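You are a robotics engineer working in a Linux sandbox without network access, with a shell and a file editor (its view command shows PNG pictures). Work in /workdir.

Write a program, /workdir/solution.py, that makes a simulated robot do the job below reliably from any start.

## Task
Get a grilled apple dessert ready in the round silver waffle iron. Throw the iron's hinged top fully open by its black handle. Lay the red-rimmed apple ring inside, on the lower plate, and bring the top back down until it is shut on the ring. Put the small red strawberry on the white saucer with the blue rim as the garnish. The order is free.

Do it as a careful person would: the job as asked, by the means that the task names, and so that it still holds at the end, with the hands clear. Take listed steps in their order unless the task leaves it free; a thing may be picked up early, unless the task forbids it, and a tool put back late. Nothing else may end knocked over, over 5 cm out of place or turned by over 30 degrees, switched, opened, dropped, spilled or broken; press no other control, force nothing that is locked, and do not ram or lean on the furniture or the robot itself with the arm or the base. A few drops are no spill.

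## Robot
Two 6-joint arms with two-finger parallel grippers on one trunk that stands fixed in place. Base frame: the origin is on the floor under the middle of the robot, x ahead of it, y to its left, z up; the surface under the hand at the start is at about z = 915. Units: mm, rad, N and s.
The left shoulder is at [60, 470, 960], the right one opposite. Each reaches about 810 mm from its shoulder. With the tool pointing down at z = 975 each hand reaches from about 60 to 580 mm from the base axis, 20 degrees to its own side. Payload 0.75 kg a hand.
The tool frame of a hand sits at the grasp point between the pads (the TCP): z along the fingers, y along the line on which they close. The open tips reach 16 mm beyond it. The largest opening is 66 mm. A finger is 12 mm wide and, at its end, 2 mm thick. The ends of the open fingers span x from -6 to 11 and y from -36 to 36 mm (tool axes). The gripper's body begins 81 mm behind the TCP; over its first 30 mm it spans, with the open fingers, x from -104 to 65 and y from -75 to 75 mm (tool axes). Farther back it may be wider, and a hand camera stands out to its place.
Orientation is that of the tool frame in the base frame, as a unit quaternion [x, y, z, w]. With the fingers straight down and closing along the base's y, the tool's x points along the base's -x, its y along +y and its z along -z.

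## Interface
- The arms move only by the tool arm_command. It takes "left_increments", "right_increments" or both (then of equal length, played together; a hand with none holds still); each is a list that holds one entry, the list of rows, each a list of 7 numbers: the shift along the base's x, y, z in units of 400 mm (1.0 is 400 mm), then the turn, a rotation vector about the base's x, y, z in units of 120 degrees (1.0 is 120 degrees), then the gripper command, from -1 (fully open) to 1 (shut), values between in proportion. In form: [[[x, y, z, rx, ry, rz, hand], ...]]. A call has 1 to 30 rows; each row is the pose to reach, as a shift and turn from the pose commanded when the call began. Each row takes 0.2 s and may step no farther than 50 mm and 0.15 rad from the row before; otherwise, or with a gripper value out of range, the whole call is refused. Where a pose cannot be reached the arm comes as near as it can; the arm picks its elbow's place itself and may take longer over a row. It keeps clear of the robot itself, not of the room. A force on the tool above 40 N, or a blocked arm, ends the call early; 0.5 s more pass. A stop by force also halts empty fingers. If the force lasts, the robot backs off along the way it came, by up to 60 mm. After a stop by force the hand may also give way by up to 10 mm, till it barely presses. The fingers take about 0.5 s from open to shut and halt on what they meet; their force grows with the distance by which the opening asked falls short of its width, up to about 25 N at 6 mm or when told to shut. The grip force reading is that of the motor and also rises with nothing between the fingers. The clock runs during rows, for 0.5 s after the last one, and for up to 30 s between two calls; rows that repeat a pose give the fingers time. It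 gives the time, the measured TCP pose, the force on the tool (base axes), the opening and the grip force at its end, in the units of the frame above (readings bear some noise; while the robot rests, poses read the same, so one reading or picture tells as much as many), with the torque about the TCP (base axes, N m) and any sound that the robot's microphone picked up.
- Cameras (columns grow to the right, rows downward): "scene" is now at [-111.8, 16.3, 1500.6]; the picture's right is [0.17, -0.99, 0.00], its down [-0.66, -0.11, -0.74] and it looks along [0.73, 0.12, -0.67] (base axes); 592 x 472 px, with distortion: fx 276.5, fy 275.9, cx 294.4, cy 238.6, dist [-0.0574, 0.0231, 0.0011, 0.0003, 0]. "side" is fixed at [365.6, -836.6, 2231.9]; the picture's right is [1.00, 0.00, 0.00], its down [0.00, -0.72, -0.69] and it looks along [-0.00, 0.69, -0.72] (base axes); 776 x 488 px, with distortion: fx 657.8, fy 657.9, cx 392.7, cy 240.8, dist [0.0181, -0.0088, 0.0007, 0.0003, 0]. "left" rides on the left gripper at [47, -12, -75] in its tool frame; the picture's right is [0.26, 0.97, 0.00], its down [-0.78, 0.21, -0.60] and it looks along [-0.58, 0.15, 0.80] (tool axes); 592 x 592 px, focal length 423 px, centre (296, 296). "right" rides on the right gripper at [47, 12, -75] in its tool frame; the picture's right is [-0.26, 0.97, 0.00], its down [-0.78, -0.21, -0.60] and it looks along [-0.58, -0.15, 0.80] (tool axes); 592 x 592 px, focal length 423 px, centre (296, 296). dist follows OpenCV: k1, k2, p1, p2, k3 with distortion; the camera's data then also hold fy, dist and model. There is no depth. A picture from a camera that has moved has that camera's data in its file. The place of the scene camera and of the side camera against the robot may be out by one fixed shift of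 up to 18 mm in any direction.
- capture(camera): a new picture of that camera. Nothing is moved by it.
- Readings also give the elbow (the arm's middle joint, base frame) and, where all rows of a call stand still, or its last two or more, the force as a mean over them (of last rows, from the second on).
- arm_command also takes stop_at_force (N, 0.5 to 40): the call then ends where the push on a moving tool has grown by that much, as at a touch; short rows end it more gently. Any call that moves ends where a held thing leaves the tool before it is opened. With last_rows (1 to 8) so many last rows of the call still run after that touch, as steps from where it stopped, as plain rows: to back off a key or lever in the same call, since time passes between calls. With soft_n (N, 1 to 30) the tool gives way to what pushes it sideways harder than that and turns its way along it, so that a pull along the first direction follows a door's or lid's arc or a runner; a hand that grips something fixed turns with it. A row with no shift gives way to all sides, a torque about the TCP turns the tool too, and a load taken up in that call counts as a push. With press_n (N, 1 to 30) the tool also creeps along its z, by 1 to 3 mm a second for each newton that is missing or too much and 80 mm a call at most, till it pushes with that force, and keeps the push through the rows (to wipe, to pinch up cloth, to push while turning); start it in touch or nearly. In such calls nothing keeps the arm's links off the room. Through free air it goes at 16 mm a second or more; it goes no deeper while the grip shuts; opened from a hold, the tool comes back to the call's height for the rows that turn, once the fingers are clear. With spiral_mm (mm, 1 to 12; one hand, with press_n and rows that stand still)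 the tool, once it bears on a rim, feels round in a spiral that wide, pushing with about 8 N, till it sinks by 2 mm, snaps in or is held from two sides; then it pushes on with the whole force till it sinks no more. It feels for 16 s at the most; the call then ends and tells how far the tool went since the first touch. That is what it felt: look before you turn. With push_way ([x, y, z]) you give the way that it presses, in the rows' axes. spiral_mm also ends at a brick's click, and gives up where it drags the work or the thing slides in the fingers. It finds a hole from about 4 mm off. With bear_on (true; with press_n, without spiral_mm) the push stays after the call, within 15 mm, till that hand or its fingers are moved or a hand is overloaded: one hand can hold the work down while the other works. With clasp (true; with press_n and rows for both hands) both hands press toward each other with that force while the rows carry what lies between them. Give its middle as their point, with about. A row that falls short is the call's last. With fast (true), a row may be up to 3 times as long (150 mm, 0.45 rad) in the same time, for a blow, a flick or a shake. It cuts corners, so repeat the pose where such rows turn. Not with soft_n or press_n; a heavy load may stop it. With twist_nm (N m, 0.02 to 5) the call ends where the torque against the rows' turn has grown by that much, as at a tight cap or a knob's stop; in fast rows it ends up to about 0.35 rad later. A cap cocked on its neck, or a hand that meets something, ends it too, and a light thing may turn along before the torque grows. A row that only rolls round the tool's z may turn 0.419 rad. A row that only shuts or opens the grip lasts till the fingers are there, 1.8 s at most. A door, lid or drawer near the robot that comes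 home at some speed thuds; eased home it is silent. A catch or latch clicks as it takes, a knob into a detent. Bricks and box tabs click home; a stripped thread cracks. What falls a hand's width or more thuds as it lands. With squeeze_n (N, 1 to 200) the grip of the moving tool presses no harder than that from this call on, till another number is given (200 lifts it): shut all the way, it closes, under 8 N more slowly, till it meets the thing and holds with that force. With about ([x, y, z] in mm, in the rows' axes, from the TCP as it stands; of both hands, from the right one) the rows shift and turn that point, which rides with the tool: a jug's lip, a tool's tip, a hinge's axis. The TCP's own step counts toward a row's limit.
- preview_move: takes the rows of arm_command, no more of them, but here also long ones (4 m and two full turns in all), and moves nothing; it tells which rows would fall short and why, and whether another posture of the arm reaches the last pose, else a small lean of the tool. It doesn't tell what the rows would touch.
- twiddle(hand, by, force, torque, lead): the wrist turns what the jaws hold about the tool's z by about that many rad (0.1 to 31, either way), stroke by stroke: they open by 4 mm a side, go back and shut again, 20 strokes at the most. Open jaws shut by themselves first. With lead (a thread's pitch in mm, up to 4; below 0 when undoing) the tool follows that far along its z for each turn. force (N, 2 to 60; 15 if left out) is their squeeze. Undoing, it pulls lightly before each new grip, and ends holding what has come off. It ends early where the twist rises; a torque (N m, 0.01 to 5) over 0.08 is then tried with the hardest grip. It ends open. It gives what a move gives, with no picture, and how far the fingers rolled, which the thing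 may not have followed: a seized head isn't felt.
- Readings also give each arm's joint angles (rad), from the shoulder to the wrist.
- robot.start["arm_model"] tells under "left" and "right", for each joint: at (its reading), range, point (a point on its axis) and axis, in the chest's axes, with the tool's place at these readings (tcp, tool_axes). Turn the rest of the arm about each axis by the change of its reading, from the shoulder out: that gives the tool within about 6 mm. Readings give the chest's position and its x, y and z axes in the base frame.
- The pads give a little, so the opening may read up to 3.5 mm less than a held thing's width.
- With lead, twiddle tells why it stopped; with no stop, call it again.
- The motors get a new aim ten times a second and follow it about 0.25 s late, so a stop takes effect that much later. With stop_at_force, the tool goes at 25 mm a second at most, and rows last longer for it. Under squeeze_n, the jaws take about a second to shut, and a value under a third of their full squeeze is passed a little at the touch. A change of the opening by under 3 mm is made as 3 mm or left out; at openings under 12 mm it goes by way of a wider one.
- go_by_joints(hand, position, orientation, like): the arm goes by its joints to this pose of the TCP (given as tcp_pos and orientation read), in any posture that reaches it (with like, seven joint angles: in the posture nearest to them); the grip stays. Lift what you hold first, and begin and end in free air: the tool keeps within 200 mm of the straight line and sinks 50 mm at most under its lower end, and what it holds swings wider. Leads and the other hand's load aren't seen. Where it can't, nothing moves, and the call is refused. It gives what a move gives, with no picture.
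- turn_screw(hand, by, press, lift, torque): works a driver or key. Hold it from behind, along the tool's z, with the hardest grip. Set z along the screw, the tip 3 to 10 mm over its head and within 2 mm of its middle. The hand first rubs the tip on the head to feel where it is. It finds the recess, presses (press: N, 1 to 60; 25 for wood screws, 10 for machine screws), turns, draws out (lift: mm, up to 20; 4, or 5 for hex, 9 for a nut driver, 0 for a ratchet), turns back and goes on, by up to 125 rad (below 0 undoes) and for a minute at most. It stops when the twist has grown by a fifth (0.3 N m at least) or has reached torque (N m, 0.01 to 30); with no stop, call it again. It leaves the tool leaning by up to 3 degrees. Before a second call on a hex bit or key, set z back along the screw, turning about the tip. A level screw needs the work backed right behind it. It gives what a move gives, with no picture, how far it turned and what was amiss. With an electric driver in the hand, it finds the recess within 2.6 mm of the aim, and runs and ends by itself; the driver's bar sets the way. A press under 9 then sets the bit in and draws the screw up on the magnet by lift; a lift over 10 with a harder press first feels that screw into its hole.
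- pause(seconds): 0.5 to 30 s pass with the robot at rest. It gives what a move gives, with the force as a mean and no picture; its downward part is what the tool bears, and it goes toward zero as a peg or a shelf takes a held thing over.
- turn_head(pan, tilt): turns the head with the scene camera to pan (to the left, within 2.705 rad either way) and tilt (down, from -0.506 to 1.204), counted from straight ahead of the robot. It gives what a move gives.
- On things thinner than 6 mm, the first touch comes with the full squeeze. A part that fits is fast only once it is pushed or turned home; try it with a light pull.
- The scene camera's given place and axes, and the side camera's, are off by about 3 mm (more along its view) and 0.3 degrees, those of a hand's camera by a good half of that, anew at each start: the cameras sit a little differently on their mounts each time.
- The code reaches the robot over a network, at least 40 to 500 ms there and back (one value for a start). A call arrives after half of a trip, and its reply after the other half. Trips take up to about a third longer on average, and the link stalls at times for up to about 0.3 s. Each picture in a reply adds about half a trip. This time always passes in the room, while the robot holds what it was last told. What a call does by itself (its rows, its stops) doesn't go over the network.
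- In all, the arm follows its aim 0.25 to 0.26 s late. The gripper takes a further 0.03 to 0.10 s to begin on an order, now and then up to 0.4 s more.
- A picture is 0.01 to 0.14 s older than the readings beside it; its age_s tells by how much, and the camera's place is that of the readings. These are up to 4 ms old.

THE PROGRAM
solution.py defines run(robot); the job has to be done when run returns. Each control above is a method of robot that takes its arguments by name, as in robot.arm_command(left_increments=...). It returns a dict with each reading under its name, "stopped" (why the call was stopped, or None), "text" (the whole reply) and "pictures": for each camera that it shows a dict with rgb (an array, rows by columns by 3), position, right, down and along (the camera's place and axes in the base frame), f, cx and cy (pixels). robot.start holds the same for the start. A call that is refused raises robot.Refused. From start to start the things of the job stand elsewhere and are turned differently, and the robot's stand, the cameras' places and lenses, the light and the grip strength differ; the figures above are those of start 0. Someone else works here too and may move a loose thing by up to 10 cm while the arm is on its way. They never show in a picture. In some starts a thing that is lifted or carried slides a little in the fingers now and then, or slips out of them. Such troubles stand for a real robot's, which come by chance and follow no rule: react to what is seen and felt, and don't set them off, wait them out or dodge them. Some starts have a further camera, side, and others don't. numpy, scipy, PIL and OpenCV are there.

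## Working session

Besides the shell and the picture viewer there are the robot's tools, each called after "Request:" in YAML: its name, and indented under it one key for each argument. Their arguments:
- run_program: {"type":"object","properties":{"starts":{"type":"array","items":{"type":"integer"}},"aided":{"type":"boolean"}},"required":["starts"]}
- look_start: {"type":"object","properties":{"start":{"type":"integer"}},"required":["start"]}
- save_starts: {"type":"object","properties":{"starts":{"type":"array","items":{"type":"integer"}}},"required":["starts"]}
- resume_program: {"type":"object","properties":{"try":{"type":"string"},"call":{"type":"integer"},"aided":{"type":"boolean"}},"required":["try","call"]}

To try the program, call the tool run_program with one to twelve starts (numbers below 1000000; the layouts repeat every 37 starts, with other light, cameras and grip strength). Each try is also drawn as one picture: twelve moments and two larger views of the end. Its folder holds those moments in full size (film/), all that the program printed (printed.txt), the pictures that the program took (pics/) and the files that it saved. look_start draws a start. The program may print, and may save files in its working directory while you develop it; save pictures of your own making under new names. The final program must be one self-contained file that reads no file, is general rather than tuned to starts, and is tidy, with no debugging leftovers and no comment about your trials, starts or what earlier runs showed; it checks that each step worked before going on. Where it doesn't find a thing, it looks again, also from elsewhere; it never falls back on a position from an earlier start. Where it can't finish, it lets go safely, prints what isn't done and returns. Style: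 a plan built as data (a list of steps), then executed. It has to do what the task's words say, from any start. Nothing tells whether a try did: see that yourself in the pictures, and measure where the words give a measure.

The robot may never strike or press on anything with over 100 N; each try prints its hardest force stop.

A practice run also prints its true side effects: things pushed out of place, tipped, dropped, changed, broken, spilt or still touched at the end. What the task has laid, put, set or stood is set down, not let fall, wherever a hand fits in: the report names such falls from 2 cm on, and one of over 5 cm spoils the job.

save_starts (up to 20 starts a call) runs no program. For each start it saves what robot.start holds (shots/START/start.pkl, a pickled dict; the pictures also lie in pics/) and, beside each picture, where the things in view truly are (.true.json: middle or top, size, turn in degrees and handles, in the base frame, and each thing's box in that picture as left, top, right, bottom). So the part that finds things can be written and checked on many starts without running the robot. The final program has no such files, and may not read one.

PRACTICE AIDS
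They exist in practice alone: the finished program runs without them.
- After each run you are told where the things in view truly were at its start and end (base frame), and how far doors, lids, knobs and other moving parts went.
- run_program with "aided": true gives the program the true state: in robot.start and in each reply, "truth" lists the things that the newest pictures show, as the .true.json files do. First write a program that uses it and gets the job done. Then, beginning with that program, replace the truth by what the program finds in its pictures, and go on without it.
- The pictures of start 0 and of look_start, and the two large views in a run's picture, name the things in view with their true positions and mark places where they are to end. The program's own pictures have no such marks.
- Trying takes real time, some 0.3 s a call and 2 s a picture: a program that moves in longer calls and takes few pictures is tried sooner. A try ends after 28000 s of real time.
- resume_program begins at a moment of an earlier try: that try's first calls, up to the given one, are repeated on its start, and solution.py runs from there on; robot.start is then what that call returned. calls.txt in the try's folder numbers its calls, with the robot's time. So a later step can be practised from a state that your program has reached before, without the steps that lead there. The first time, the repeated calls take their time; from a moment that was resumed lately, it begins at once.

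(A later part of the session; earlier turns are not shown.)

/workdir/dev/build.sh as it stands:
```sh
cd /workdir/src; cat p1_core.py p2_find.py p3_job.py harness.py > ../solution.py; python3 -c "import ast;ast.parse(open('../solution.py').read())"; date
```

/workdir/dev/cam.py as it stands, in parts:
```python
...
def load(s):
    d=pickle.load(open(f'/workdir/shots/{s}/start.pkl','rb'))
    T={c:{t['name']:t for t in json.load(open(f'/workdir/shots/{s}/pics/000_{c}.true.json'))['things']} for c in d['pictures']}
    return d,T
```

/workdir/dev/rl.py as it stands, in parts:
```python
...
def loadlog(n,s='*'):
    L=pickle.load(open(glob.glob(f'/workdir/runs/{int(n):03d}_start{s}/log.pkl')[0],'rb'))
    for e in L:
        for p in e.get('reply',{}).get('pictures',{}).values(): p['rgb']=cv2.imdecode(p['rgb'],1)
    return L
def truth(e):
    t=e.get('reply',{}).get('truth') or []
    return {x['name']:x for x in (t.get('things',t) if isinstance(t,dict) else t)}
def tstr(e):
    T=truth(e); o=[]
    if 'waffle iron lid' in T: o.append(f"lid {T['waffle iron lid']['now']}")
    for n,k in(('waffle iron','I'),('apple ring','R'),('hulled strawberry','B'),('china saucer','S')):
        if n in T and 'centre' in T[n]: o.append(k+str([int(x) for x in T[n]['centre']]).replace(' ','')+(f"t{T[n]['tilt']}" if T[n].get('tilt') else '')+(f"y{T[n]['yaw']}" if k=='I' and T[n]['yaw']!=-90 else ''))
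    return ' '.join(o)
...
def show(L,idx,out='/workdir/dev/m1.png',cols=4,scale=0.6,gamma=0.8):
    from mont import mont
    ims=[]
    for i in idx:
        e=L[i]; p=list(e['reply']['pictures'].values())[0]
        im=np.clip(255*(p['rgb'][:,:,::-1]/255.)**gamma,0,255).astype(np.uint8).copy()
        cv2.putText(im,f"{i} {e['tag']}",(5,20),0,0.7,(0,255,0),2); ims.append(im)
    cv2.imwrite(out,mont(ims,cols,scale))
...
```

Request:
run_program:
  starts: [111,112,113,114,115,116,117,118,119,120,121,122]

```text
start 111: the program ran to its end; ended at 243 s after 109 calls; force stops 0; side effects: none; picture: runs/018_start111/film.png
truly, at the start (base frame, mm): waffle iron lid middle [543.0, 510.0, 1001.0], turned to -0.0 degrees (shut 0.0, open 100.0); apple ring middle [453.0, 296.0, 919.0], turned -15.0 degrees; hulled strawberry middle [341.0, 114.0, 930.0], turned -30.0 degrees; china saucer middle [342.0, -52.0, 927.0], turned 136.0 degrees; waffle iron power button middle [421.0, 532.0, 940.0], slid to -0.0 (shut 0.0, open 3.0); waffle iron middle [553.0, 510.0, 957.0], turned -90.0 degrees; frother start button middle [606.0, -460.0, 946.0], slid to -0.0 (shut 0.0, open 3.0); frother jug middle [680.0, -485.0, 1005.0], turned -90.0 degrees; candle drawer middle [490.0, 425.0, 777.0], slid to 0.0 (shut 0.0, open 384.0); milk frother middle [666.0, -460.0, 929.0], turned -90.0 degrees; corn cup middle [587.0, -241.0, 953.0], turned -140.0 degrees; spice drawer middle [490.0, -325.0, 777.0], slid to 0.0 (shut 0.0, open 384.0)
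truly, at the end (base frame, mm): waffle iron lid middle [543.0, 510.0, 1001.0], turned to -0.0 degrees (shut 0.0, open 100.0); apple ring middle [553.0, 509.0, 970.0], turned 22.0 degrees; hulled strawberry middle [344.0, -54.0, 939.0], turned -39.0 degrees; china saucer middle [342.0, -52.0, 927.0], turned 136.0 degrees; waffle iron power button middle [421.0, 532.0, 940.0], slid to -0.0 (shut 0.0, open 3.0); waffle iron middle [553.0, 510.0, 957.0], turned -90.0 degrees
truly, parts that move: waffle iron lid turns from 0 (shut) to 100 (open) degrees: -0 at the start, -0 to 100 on the way, -0 at the end; waffle iron power button slides from 0 (shut) to 3 (open) mm: -0 at the start, -0 to -0 on the way, -0 at the end; frother start button slides from 0 (shut) to 3 (open) mm: -0 at the start, -0 to -0 on the way, -0 at the end; candle drawer slides from 0 (shut) to 384 (open) mm: 0 at the start, 0 to 0 on the way, 0 at the end; spice drawer slides from 0 (shut) to 384 (open) mm: 0 at the start, 0 to 0 on the way, 0 at the end; popper power button slides from 0 (shut) to 3 (open) mm: -0 at the start, -0 to -0 on the way, -0 at the end; popper hood turns from 0 (shut) to 110 (open) degrees: -0 at the start, -0 to -0 on the way, -0 at the end
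The dessert is ready.

start 112: the program ran to its end; ended at 264 s after 132 calls; force stops 0; side effects: none; picture: runs/018_start112/film.png
truly, at the start (base frame, mm): waffle iron lid middle [543.0, 310.0, 1001.0], turned to -0.0 degrees (shut 0.0, open 100.0); apple ring middle [322.0, 144.0, 919.0], turned 98.0 degrees; hulled strawberry middle [396.0, -15.0, 930.0], turned 112.0 degrees; china saucer middle [343.0, -324.0, 927.0], turned -87.0 degrees; waffle iron power button middle [421.0, 332.0, 940.0], slid to -0.0 (shut 0.0, open 3.0); corn cup middle [587.0, -441.0, 953.0], turned -140.0 degrees; waffle iron middle [553.0, 310.0, 957.0], turned -90.0 degrees; frother start button middle [606.0, -660.0, 946.0], slid to -0.0 (shut 0.0, open 3.0); spice drawer middle [490.0, -525.0, 777.0], slid to 0.0 (shut 0.0, open 384.0)
truly, at the end (base frame, mm): waffle iron lid middle [543.0, 310.0, 1001.0], turned to -0.0 degrees (shut 0.0, open 100.0); apple ring middle [553.0, 310.0, 970.0], turned 112.0 degrees; hulled strawberry middle [342.0, -324.0, 939.0], turned 85.0 degrees; china saucer middle [343.0, -324.0, 927.0], turned -87.0 degrees; waffle iron power button middle [421.0, 332.0, 940.0], slid to -0.0 (shut 0.0, open 3.0)
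truly, parts that move: waffle iron lid turns from 0 (shut) to 100 (open) degrees: -0 at the start, -0 to 100 on the way, -0 at the end; waffle iron power button slides from 0 (shut) to 3 (open) mm: -0 at the start, -0 to -0 on the way, -0 at the end; frother start button slides from 0 (shut) to 3 (open) mm: -0 at the start, -0 to -0 on the way, -0 at the end; spice drawer slides from 0 (shut) to 384 (open) mm: 0 at the start, 0 to 0 on the way, 0 at the end; popper power button slides from 0 (shut) to 3 (open) mm: -0 at the start, -0 to -0 on the way, -0 at the end; popper hood turns from 0 (shut) to 110 (open) degrees: -0 at the start, -0 to -0 on the way, -0 at the end; candle drawer slides from 0 (shut) to 384 (open) mm: 0 at the start, 0 to 0 on the way, 0 at the end
The dessert is ready.

start 113: the program ran to its end; ended at 209 s after 102 calls; force stops 0; side effects: none; picture: runs/018_start113/film.png
truly, at the start (base frame, mm): waffle iron lid middle [543.0, 310.0, 1001.0], turned to -0.0 degrees (shut 0.0, open 100.0); apple ring middle [465.0, 7.0, 919.0], turned -148.0 degrees; hulled strawberry middle [332.0, -34.0, 930.0], turned -141.0 degrees; china saucer middle [460.0, -204.0, 927.0], turned -89.0 degrees; waffle iron power button middle [421.0, 332.0, 940.0], slid to -0.0 (shut 0.0, open 3.0); corn cup middle [587.0, -441.0, 953.0], turned -140.0 degrees; waffle iron middle [553.0, 310.0, 957.0], turned -90.0 degrees; frother start button middle [606.0, -660.0, 946.0], slid to -0.0 (shut 0.0, open 3.0); spice drawer middle [490.0, -525.0, 777.0], slid to 0.0 (shut 0.0, open 384.0)
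truly, at the end (base frame, mm): waffle iron lid middle [543.0, 309.0, 1001.0], turned to -0.0 degrees (shut 0.0, open 100.0); apple ring middle [554.0, 308.0, 970.0], turned -108.0 degrees; hulled strawberry middle [459.0, -204.0, 939.0], turned -169.0 degrees; china saucer middle [460.0, -204.0, 927.0], turned -89.0 degrees; waffle iron power button middle [421.0, 333.0, 940.0], slid to -0.0 (shut 0.0, open 3.0)
truly, parts that move: waffle iron lid turns from 0 (shut) to 100 (open) degrees: -0 at the start, -0 to 100 on the way, -0 at the end; waffle iron power button slides from 0 (shut) to 3 (open) mm: -0 at the start, -0 to -0 on the way, -0 at the end; frother start button slides from 0 (shut) to 3 (open) mm: -0 at the start, -0 to -0 on the way, -0 at the end; spice drawer slides from 0 (shut) to 384 (open) mm: 0 at the start, 0 to 0 on the way, 0 at the end; popper power button slides from 0 (shut) to 3 (open) mm: -0 at the start, -0 to -0 on the way, -0 at the end; popper hood turns from 0 (shut) to 110 (open) degrees: -0 at the start, -0 to -0 on the way, -0 at the end; candle drawer slides from 0 (shut) to 384 (open) mm: 0 at the start, 0 to 0 on the way, 0 at the end
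The dessert is ready.

start 114: the program ran to its end; ended at 233 s after 105 calls; force stops 0; side effects: none; picture: runs/018_start114/film.png
truly, at the start (base frame, mm): waffle iron lid middle [543.0, 610.0, 1001.0], turned to -0.0 degrees (shut 0.0, open 100.0); apple ring middle [474.0, 285.0, 919.0], turned 92.0 degrees; hulled strawberry middle [283.0, 144.0, 930.0], turned -104.0 degrees; china saucer middle [460.0, 86.0, 927.0], turned -69.0 degrees; waffle iron power button middle [421.0, 632.0, 940.0], slid to -0.0 (shut 0.0, open 3.0); waffle iron middle [553.0, 610.0, 957.0], turned -90.0 degrees; frother start button middle [606.0, -360.0, 946.0], slid to -0.0 (shut 0.0, open 3.0); frother jug middle [680.0, -385.0, 1005.0], turned -90.0 degrees; candle drawer middle [490.0, 525.0, 777.0], slid to 0.0 (shut 0.0, open 384.0); kettle switch middle [603.0, -697.0, 953.0], turned to 0.0 degrees (shut 0.0, open 14.0); kettle lid middle [701.0, -645.0, 1130.0], turned to -0.0 degrees (shut 0.0, open 82.0); milk frother middle [666.0, -360.0, 929.0], turned -90.0 degrees
truly, at the end (base frame, mm): waffle iron lid middle [543.0, 610.0, 1001.0], turned to -0.0 degrees (shut 0.0, open 100.0); apple ring middle [554.0, 609.0, 970.0], turned 139.0 degrees; hulled strawberry middle [466.0, 81.0, 939.0], turned -91.0 degrees; china saucer middle [460.0, 86.0, 927.0], turned -69.0 degrees; waffle iron power button middle [421.0, 632.0, 940.0], slid to -0.0 (shut 0.0, open 3.0); waffle iron middle [553.0, 610.0, 957.0], turned -90.0 degrees
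truly, parts that move: waffle iron lid turns from 0 (shut) to 100 (open) degrees: -0 at the start, -0 to 100 on the way, -0 at the end; waffle iron power button slides from 0 (shut) to 3 (open) mm: -0 at the start, -0 to -0 on the way, -0 at the end; frother start button slides from 0 (shut) to 3 (open) mm: -0 at the start, -0 to -0 on the way, -0 at the end; candle drawer slides from 0 (shut) to 384 (open) mm: 0 at the start, 0 to 0 on the way, 0 at the end; kettle switch turns from 0 (shut) to 14 (open) degrees: 0 at the start, 0 to 0 on the way, 0 at the end; kettle lid turns from 0 (shut) to 82 (open) degrees: -0 at the start, -0 to -0 on the way, -0 at the end; spice drawer slides from 0 (shut) to 384 (open) mm: 0 at the start, 0 to 0 on the way, 0 at the end; popper power button slides from 0 (shut) to 3 (open) mm: -0 at the start, -0 to -0 on the way, -0 at the end
The dessert is ready.

start 115: the program ran to its end; ended at 248 s after 111 calls; force stops 0; side effects: none; picture: runs/018_start115/film.png
truly, at the start (base frame, mm): waffle iron lid middle [593.0, 360.0, 1001.0], turned to -0.0 degrees (shut 0.0, open 100.0); apple ring middle [391.0, 211.0, 919.0], turned -81.0 degrees; hulled strawberry middle [421.0, -53.0, 930.0], turned -133.0 degrees; china saucer middle [477.0, -266.0, 927.0], turned -8.0 degrees; waffle iron power button middle [471.0, 382.0, 940.0], slid to -0.0 (shut 0.0, open 3.0); waffle iron middle [603.0, 360.0, 957.0], turned -90.0 degrees; corn cup middle [637.0, -391.0, 953.0], turned -140.0 degrees; frother start button middle [656.0, -610.0, 946.0], slid to -0.0 (shut 0.0, open 3.0); spice drawer middle [540.0, -475.0, 777.0], slid to 0.0 (shut 0.0, open 384.0)
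truly, at the end (base frame, mm): waffle iron lid middle [593.0, 360.0, 1001.0], turned to -0.0 degrees (shut 0.0, open 100.0); apple ring middle [606.0, 361.0, 970.0], turned -64.0 degrees; hulled strawberry middle [484.0, -266.0, 939.0], turned -159.0 degrees; china saucer middle [477.0, -266.0, 927.0], turned -8.0 degrees; waffle iron power button middle [471.0, 382.0, 940.0], slid to -0.0 (shut 0.0, open 3.0)
truly, parts that move: waffle iron lid turns from 0 (shut) to 100 (open) degrees: -0 at the start, -0 to 100 on the way, -0 at the end; waffle iron power button slides from 0 (shut) to 3 (open) mm: -0 at the start, -0 to -0 on the way, -0 at the end; frother start button slides from 0 (shut) to 3 (open) mm: -0 at the start, -0 to -0 on the way, -0 at the end; spice drawer slides from 0 (shut) to 384 (open) mm: 0 at the start, 0 to 0 on the way, 0 at the end; popper power button slides from 0 (shut) to 3 (open) mm: -0 at the start, -0 to -0 on the way, -0 at the end; popper hood turns from 0 (shut) to 110 (open) degrees: -0 at the start, -0 to -0 on the way, -0 at the end; candle drawer slides from 0 (shut) to 384 (open) mm: 0 at the start, 0 to 0 on the way, 0 at the end
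The dessert is ready.

start 116: the program ran to its end; ended at 276 s after 129 calls; force stops 0; side effects: none; picture: runs/018_start116/film.png
truly, at the start (base frame, mm): waffle iron lid middle [543.0, 210.0, 1001.0], turned to -0.0 degrees (shut 0.0, open 100.0); apple ring middle [416.0, -12.0, 919.0], turned -82.0 degrees; hulled strawberry middle [435.0, -158.0, 930.0], turned -154.0 degrees; china saucer middle [357.0, -331.0, 927.0], turned 5.0 degrees; waffle iron power button middle [421.0, 232.0, 940.0], slid to -0.0 (shut 0.0, open 3.0); corn cup middle [587.0, -541.0, 953.0], turned -140.0 degrees; waffle iron middle [553.0, 210.0, 957.0], turned -90.0 degrees; popper power button middle [654.0, -308.0, 984.0], slid to -0.0 (shut 0.0, open 3.0); stand mixer beater middle [570.0, 800.0, 1046.0], turned to 0.0 degrees (shut 0.0, open 180.0); mixer bowl middle [570.0, 782.0, 1031.0], turned -90.0 degrees
truly, at the end (base frame, mm): waffle iron lid middle [543.0, 210.0, 1001.0], turned to -0.0 degrees (shut 0.0, open 100.0); apple ring middle [555.0, 210.0, 970.0], turned -79.0 degrees; hulled strawberry middle [360.0, -328.0, 939.0], turned -169.0 degrees; china saucer middle [357.0, -331.0, 927.0], turned 5.0 degrees; waffle iron power button middle [421.0, 232.0, 940.0], slid to -0.0 (shut 0.0, open 3.0); corn cup middle [587.0, -541.0, 953.0], turned -140.0 degrees
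truly, parts that move: waffle iron lid turns from 0 (shut) to 100 (open) degrees: -0 at the start, -0 to 100 on the way, -0 at the end; waffle iron power button slides from 0 (shut) to 3 (open) mm: -0 at the start, -0 to -0 on the way, -0 at the end; popper power button slides from 0 (shut) to 3 (open) mm: -0 at the start, -0 to -0 on the way, -0 at the end; stand mixer beater turns from 0 (shut) to 180 (open) degrees: 0 at the start, 0 to 0 on the way, 0 at the end; popper hood turns from 0 (shut) to 110 (open) degrees: -0 at the start, -0 to -0 on the way, -0 at the end; candle drawer slides from 0 (shut) to 384 (open) mm: 0 at the start, 0 to 0 on the way, 0 at the end; spice drawer slides from 0 (shut) to 384 (open) mm: 0 at the start, 0 to 0 on the way, 0 at the end
The dessert is ready.

start 117: the program ran to its end; ended at 239 s after 112 calls; force stops 0; side effects: none; picture: runs/018_start117/film.png
truly, at the start (base frame, mm): waffle iron lid middle [543.0, 260.0, 1001.0], turned to -0.0 degrees (shut 0.0, open 100.0); apple ring middle [420.0, 45.0, 919.0], turned 123.0 degrees; hulled strawberry middle [502.0, -151.0, 930.0], turned 93.0 degrees; china saucer middle [326.0, -213.0, 927.0], turned 4.0 degrees; waffle iron power button middle [421.0, 282.0, 940.0], slid to -0.0 (shut 0.0, open 3.0); corn cup middle [587.0, -491.0, 953.0], turned -140.0 degrees; waffle iron middle [553.0, 260.0, 957.0], turned -90.0 degrees; spice drawer middle [490.0, -575.0, 777.0], slid to 0.0 (shut 0.0, open 384.0); frother start button middle [606.0, -710.0, 946.0], slid to -0.0 (shut 0.0, open 3.0); popper power button middle [654.0, -258.0, 984.0], slid to -0.0 (shut 0.0, open 3.0)
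truly, at the end (base frame, mm): waffle iron lid middle [543.0, 260.0, 1001.0], turned to -0.0 degrees (shut 0.0, open 100.0); apple ring middle [553.0, 260.0, 970.0], turned 140.0 degrees; hulled strawberry middle [325.0, -213.0, 939.0], turned 102.0 degrees; china saucer middle [326.0, -213.0, 927.0], turned 4.0 degrees; waffle iron power button middle [421.0, 282.0, 940.0], slid to -0.0 (shut 0.0, open 3.0); corn cup middle [587.0, -491.0, 953.0], turned -140.0 degrees
truly, parts that move: waffle iron lid turns from 0 (shut) to 100 (open) degrees: -0 at the start, -0 to 100 on the way, -0 at the end; waffle iron power button slides from 0 (shut) to 3 (open) mm: -0 at the start, -0 to -0 on the way, -0 at the end; spice drawer slides from 0 (shut) to 384 (open) mm: 0 at the start, 0 to 0 on the way, 0 at the end; frother start button slides from 0 (shut) to 3 (open) mm: -0 at the start, -0 to -0 on the way, -0 at the end; popper power button slides from 0 (shut) to 3 (open) mm: -0 at the start, -0 to -0 on the way, -0 at the end; popper hood turns from 0 (shut) to 110 (open) degrees: -0 at the start, -0 to -0 on the way, -0 at the end; candle drawer slides from 0 (shut) to 384 (open) mm: 0 at the start, 0 to 0 on the way, 0 at the end
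The dessert is ready.

start 118: the program ran to its end; ended at 263 s after 113 calls; force stops 0; side effects: none; picture: runs/018_start118/film.png
truly, at the start (base frame, mm): waffle iron lid middle [593.0, 360.0, 1001.0], turned to -0.0 degrees (shut 0.0, open 100.0); apple ring middle [491.0, 69.0, 919.0], turned 43.0 degrees; hulled strawberry middle [356.0, 90.0, 930.0], turned 44.0 degrees; china saucer middle [418.0, -288.0, 927.0], turned -80.0 degrees; waffle iron power button middle [471.0, 382.0, 940.0], slid to -0.0 (shut 0.0, open 3.0); waffle iron middle [603.0, 360.0, 957.0], turned -90.0 degrees; corn cup middle [637.0, -391.0, 953.0], turned -140.0 degrees; frother start button middle [656.0, -610.0, 946.0], slid to -0.0 (shut 0.0, open 3.0)
truly, at the end (base frame, mm): waffle iron lid middle [592.0, 360.0, 1001.0], turned to -0.0 degrees (shut 0.0, open 100.0); apple ring middle [603.0, 360.0, 970.0], turned 82.0 degrees; hulled strawberry middle [417.0, -291.0, 939.0], turned 8.0 degrees; china saucer middle [418.0, -288.0, 927.0], turned -80.0 degrees; waffle iron power button middle [470.0, 383.0, 940.0], slid to -0.0 (shut 0.0, open 3.0)
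truly, parts that move: waffle iron lid turns from 0 (shut) to 100 (open) degrees: -0 at the start, -0 to 100 on the way, -0 at the end; waffle iron power button slides from 0 (shut) to 3 (open) mm: -0 at the start, -0 to -0 on the way, -0 at the end; frother start button slides from 0 (shut) to 3 (open) mm: -0 at the start, -0 to -0 on the way, -0 at the end; popper power button slides from 0 (shut) to 3 (open) mm: -0 at the start, -0 to -0 on the way, -0 at the end; candle drawer slides from 0 (shut) to 384 (open) mm: 0 at the start, 0 to 0 on the way, 0 at the end; spice drawer slides from 0 (shut) to 384 (open) mm: 0 at the start, 0 to 0 on the way, 0 at the end; popper hood turns from 0 (shut) to 110 (open) degrees: -0 at the start, -0 to -0 on the way, -0 at the end
To throw the iron open: the left arm was stopped: stopped in row 8 (left hand): the held thing left the tool; the commanded pose is now the measured one
The dessert is ready.

start 119: the program ran to its end; ended at 201 s after 101 calls; force stops 0; side effects: none; picture: runs/018_start119/film.png
truly, at the start (base frame, mm): waffle iron lid middle [543.0, 310.0, 1001.0], turned to -0.0 degrees (shut 0.0, open 100.0); apple ring middle [464.0, 117.0, 919.0], turned -2.0 degrees; hulled strawberry middle [324.0, -212.0, 930.0], turned 77.0 degrees; china saucer middle [498.0, -144.0, 927.0], turned -83.0 degrees; waffle iron power button middle [421.0, 332.0, 940.0], slid to -0.0 (shut 0.0, open 3.0); corn cup middle [587.0, -441.0, 953.0], turned -140.0 degrees; waffle iron middle [553.0, 310.0, 957.0], turned -90.0 degrees; frother start button middle [606.0, -660.0, 946.0], slid to -0.0 (shut 0.0, open 3.0); spice drawer middle [490.0, -525.0, 777.0], slid to 0.0 (shut 0.0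, open 384.0)
truly, at the end (base frame, mm): waffle iron lid middle [543.0, 310.0, 1001.0], turned to -0.0 degrees (shut 0.0, open 100.0); apple ring middle [556.0, 309.0, 970.0], turned 31.0 degrees; hulled strawberry middle [502.0, -141.0, 939.0], turned 69.0 degrees; china saucer middle [497.0, -142.0, 927.0], turned -83.0 degrees; waffle iron power button middle [421.0, 332.0, 940.0], slid to -0.0 (shut 0.0, open 3.0)
truly, parts that move: waffle iron lid turns from 0 (shut) to 100 (open) degrees: -0 at the start, -0 to 100 on the way, -0 at the end; waffle iron power button slides from 0 (shut) to 3 (open) mm: -0 at the start, -0 to -0 on the way, -0 at the end; frother start button slides from 0 (shut) to 3 (open) mm: -0 at the start, -0 to -0 on the way, -0 at the end; spice drawer slides from 0 (shut) to 384 (open) mm: 0 at the start, 0 to 0 on the way, 0 at the end; popper power button slides from 0 (shut) to 3 (open) mm: -0 at the start, -0 to -0 on the way, -0 at the end; popper hood turns from 0 (shut) to 110 (open) degrees: -0 at the start, -0 to -0 on the way, -0 at the end; candle drawer slides from 0 (shut) to 384 (open) mm: 0 at the start, 0 to 0 on the way, 0 at the end
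The dessert is ready.

start 120: the program ran to its end; ended at 212 s after 108 calls; force stops 0; side effects: none; picture: runs/018_start120/film.png
truly, at the start (base frame, mm): waffle iron lid middle [543.0, 260.0, 1001.0], turned to -0.0 degrees (shut 0.0, open 100.0); apple ring middle [447.0, 89.0, 919.0], turned -150.0 degrees; hulled strawberry middle [492.0, -48.0, 930.0], turned -13.0 degrees; china saucer middle [437.0, -241.0, 927.0], turned -88.0 degrees; waffle iron power button middle [421.0, 282.0, 940.0], slid to -0.0 (shut 0.0, open 3.0); corn cup middle [587.0, -491.0, 953.0], turned -140.0 degrees; waffle iron middle [553.0, 260.0, 957.0], turned -90.0 degrees; spice drawer middle [490.0, -575.0, 777.0], slid to 0.0 (shut 0.0, open 384.0); frother start button middle [606.0, -710.0, 946.0], slid to -0.0 (shut 0.0, open 3.0); popper power button middle [654.0, -258.0, 984.0], slid to -0.0 (shut 0.0, open 3.0)
truly, at the end (base frame, mm): waffle iron lid middle [543.0, 260.0, 1001.0], turned to -0.0 degrees (shut 0.0, open 100.0); apple ring middle [553.0, 261.0, 970.0], turned -119.0 degrees; hulled strawberry middle [437.0, -241.0, 939.0], turned -29.0 degrees; china saucer middle [437.0, -241.0, 927.0], turned -88.0 degrees; waffle iron power button middle [421.0, 282.0, 940.0], slid to -0.0 (shut 0.0, open 3.0); corn cup middle [587.0, -491.0, 953.0], turned -140.0 degrees
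truly, parts that move: waffle iron lid turns from 0 (shut) to 100 (open) degrees: -0 at the start, -0 to 100 on the way, -0 at the end; waffle iron power button slides from 0 (shut) to 3 (open) mm: -0 at the start, -0 to -0 on the way, -0 at the end; spice drawer slides from 0 (shut) to 384 (open) mm: 0 at the start, 0 to 0 on the way, 0 at the end; frother start button slides from 0 (shut) to 3 (open) mm: -0 at the start, -0 to -0 on the way, -0 at the end; popper power button slides from 0 (shut) to 3 (open) mm: -0 at the start, -0 to -0 on the way, -0 at the end; popper hood turns from 0 (shut) to 110 (open) degrees: -0 at the start, -0 to -0 on the way, -0 at the end; candle drawer slides from 0 (shut) to 384 (open) mm: 0 at the start, 0 to 0 on the way, 0 at the end
The dessert is ready.

start 121: the program ran to its end; ended at 266 s after 133 calls; force stops 0; side effects: none; picture: runs/018_start121/film.png
truly, at the start (base frame, mm): waffle iron lid middle [543.0, 260.0, 1001.0], turned to -0.0 degrees (shut 0.0, open 100.0); apple ring middle [439.0, -109.0, 919.0], turned 3.0 degrees; hulled strawberry middle [321.0, -184.0, 930.0], turned 156.0 degrees; china saucer middle [388.0, -381.0, 927.0], turned 42.0 degrees; waffle iron power button middle [421.0, 282.0, 940.0], slid to -0.0 (shut 0.0, open 3.0); corn cup middle [587.0, -491.0, 953.0], turned -140.0 degrees; waffle iron middle [553.0, 260.0, 957.0], turned -90.0 degrees; spice drawer middle [490.0, -575.0, 777.0], slid to 0.0 (shut 0.0, open 384.0); frother start button middle [606.0, -710.0, 946.0], slid to -0.0 (shut 0.0, open 3.0); popper power button middle [654.0, -258.0, 984.0], slid to -0.0 (shut 0.0, open 3.0)
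truly, at the end (base frame, mm): waffle iron lid middle [543.0, 260.0, 1001.0], turned to -0.0 degrees (shut 0.0, open 100.0); apple ring middle [556.0, 261.0, 970.0], turned 28.0 degrees; hulled strawberry middle [394.0, -381.0, 939.0], turned 124.0 degrees; china saucer middle [388.0, -381.0, 927.0], turned 42.0 degrees; waffle iron power button middle [421.0, 281.0, 940.0], slid to -0.0 (shut 0.0, open 3.0); corn cup middle [587.0, -491.0, 953.0], turned -140.0 degrees
truly, parts that move: waffle iron lid turns from 0 (shut) to 100 (open) degrees: -0 at the start, -0 to 100 on the way, -0 at the end; waffle iron power button slides from 0 (shut) to 3 (open) mm: -0 at the start, -0 to -0 on the way, -0 at the end; spice drawer slides from 0 (shut) to 384 (open) mm: 0 at the start, 0 to 0 on the way, 0 at the end; frother start button slides from 0 (shut) to 3 (open) mm: -0 at the start, -0 to -0 on the way, -0 at the end; popper power button slides from 0 (shut) to 3 (open) mm: -0 at the start, -0 to -0 on the way, -0 at the end; popper hood turns from 0 (shut) to 110 (open) degrees: -0 at the start, -0 to -0 on the way, -0 at the end; candle drawer slides from 0 (shut) to 384 (open) mm: 0 at the start, 0 to 0 on the way, 0 at the end
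The dessert is ready.

start 122: the program ran to its end; ended at 241 s after 110 calls; force stops 0; side effects: none; picture: runs/018_start122/film.png
truly, at the start (base frame, mm): waffle iron lid middle [543.0, 310.0, 1001.0], turned to -0.0 degrees (shut 0.0, open 100.0); apple ring middle [349.0, 128.0, 919.0], turned -133.0 degrees; hulled strawberry middle [367.0, -130.0, 930.0], turned -26.0 degrees; china saucer middle [469.0, -273.0, 927.0], turned -151.0 degrees; waffle iron power button middle [421.0, 332.0, 940.0], slid to -0.0 (shut 0.0, open 3.0); corn cup middle [587.0, -441.0, 953.0], turned -140.0 degrees; waffle iron middle [553.0, 310.0, 957.0], turned -90.0 degrees; frother start button middle [606.0, -660.0, 946.0], slid to -0.0 (shut 0.0, open 3.0); spice drawer middle [490.0, -525.0, 777.0], slid to 0.0 (shut 0.0, open 384.0)
truly, at the end (base frame, mm): waffle iron lid middle [543.0, 310.0, 1001.0], turned to -0.0 degrees (shut 0.0, open 100.0); apple ring middle [553.0, 313.0, 970.0], turned -110.0 degrees; hulled strawberry middle [470.0, -274.0, 939.0], turned -48.0 degrees; china saucer middle [469.0, -273.0, 927.0], turned -151.0 degrees; waffle iron power button middle [421.0, 332.0, 940.0], slid to -0.0 (shut 0.0, open 3.0)
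truly, parts that move: waffle iron lid turns from 0 (shut) to 100 (open) degrees: -0 at the start, -0 to 100 on the way, -0 at the end; waffle iron power button slides from 0 (shut) to 3 (open) mm: -0 at the start, -0 to -0 on the way, -0 at the end; frother start button slides from 0 (shut) to 3 (open) mm: -0 at the start, -0 to -0 on the way, -0 at the end; spice drawer slides from 0 (shut) to 384 (open) mm: 0 at the start, 0 to 0 on the way, 0 at the end; popper power button slides from 0 (shut) to 3 (open) mm: -0 at the start, -0 to -0 on the way, -0 at the end; popper hood turns from 0 (shut) to 110 (open) degrees: -0 at the start, -0 to -0 on the way, -0 at the end; candle drawer slides from 0 (shut) to 384 (open) mm: 0 at the start, 0 to 0 on the way, 0 at the end
The dessert is ready.
```

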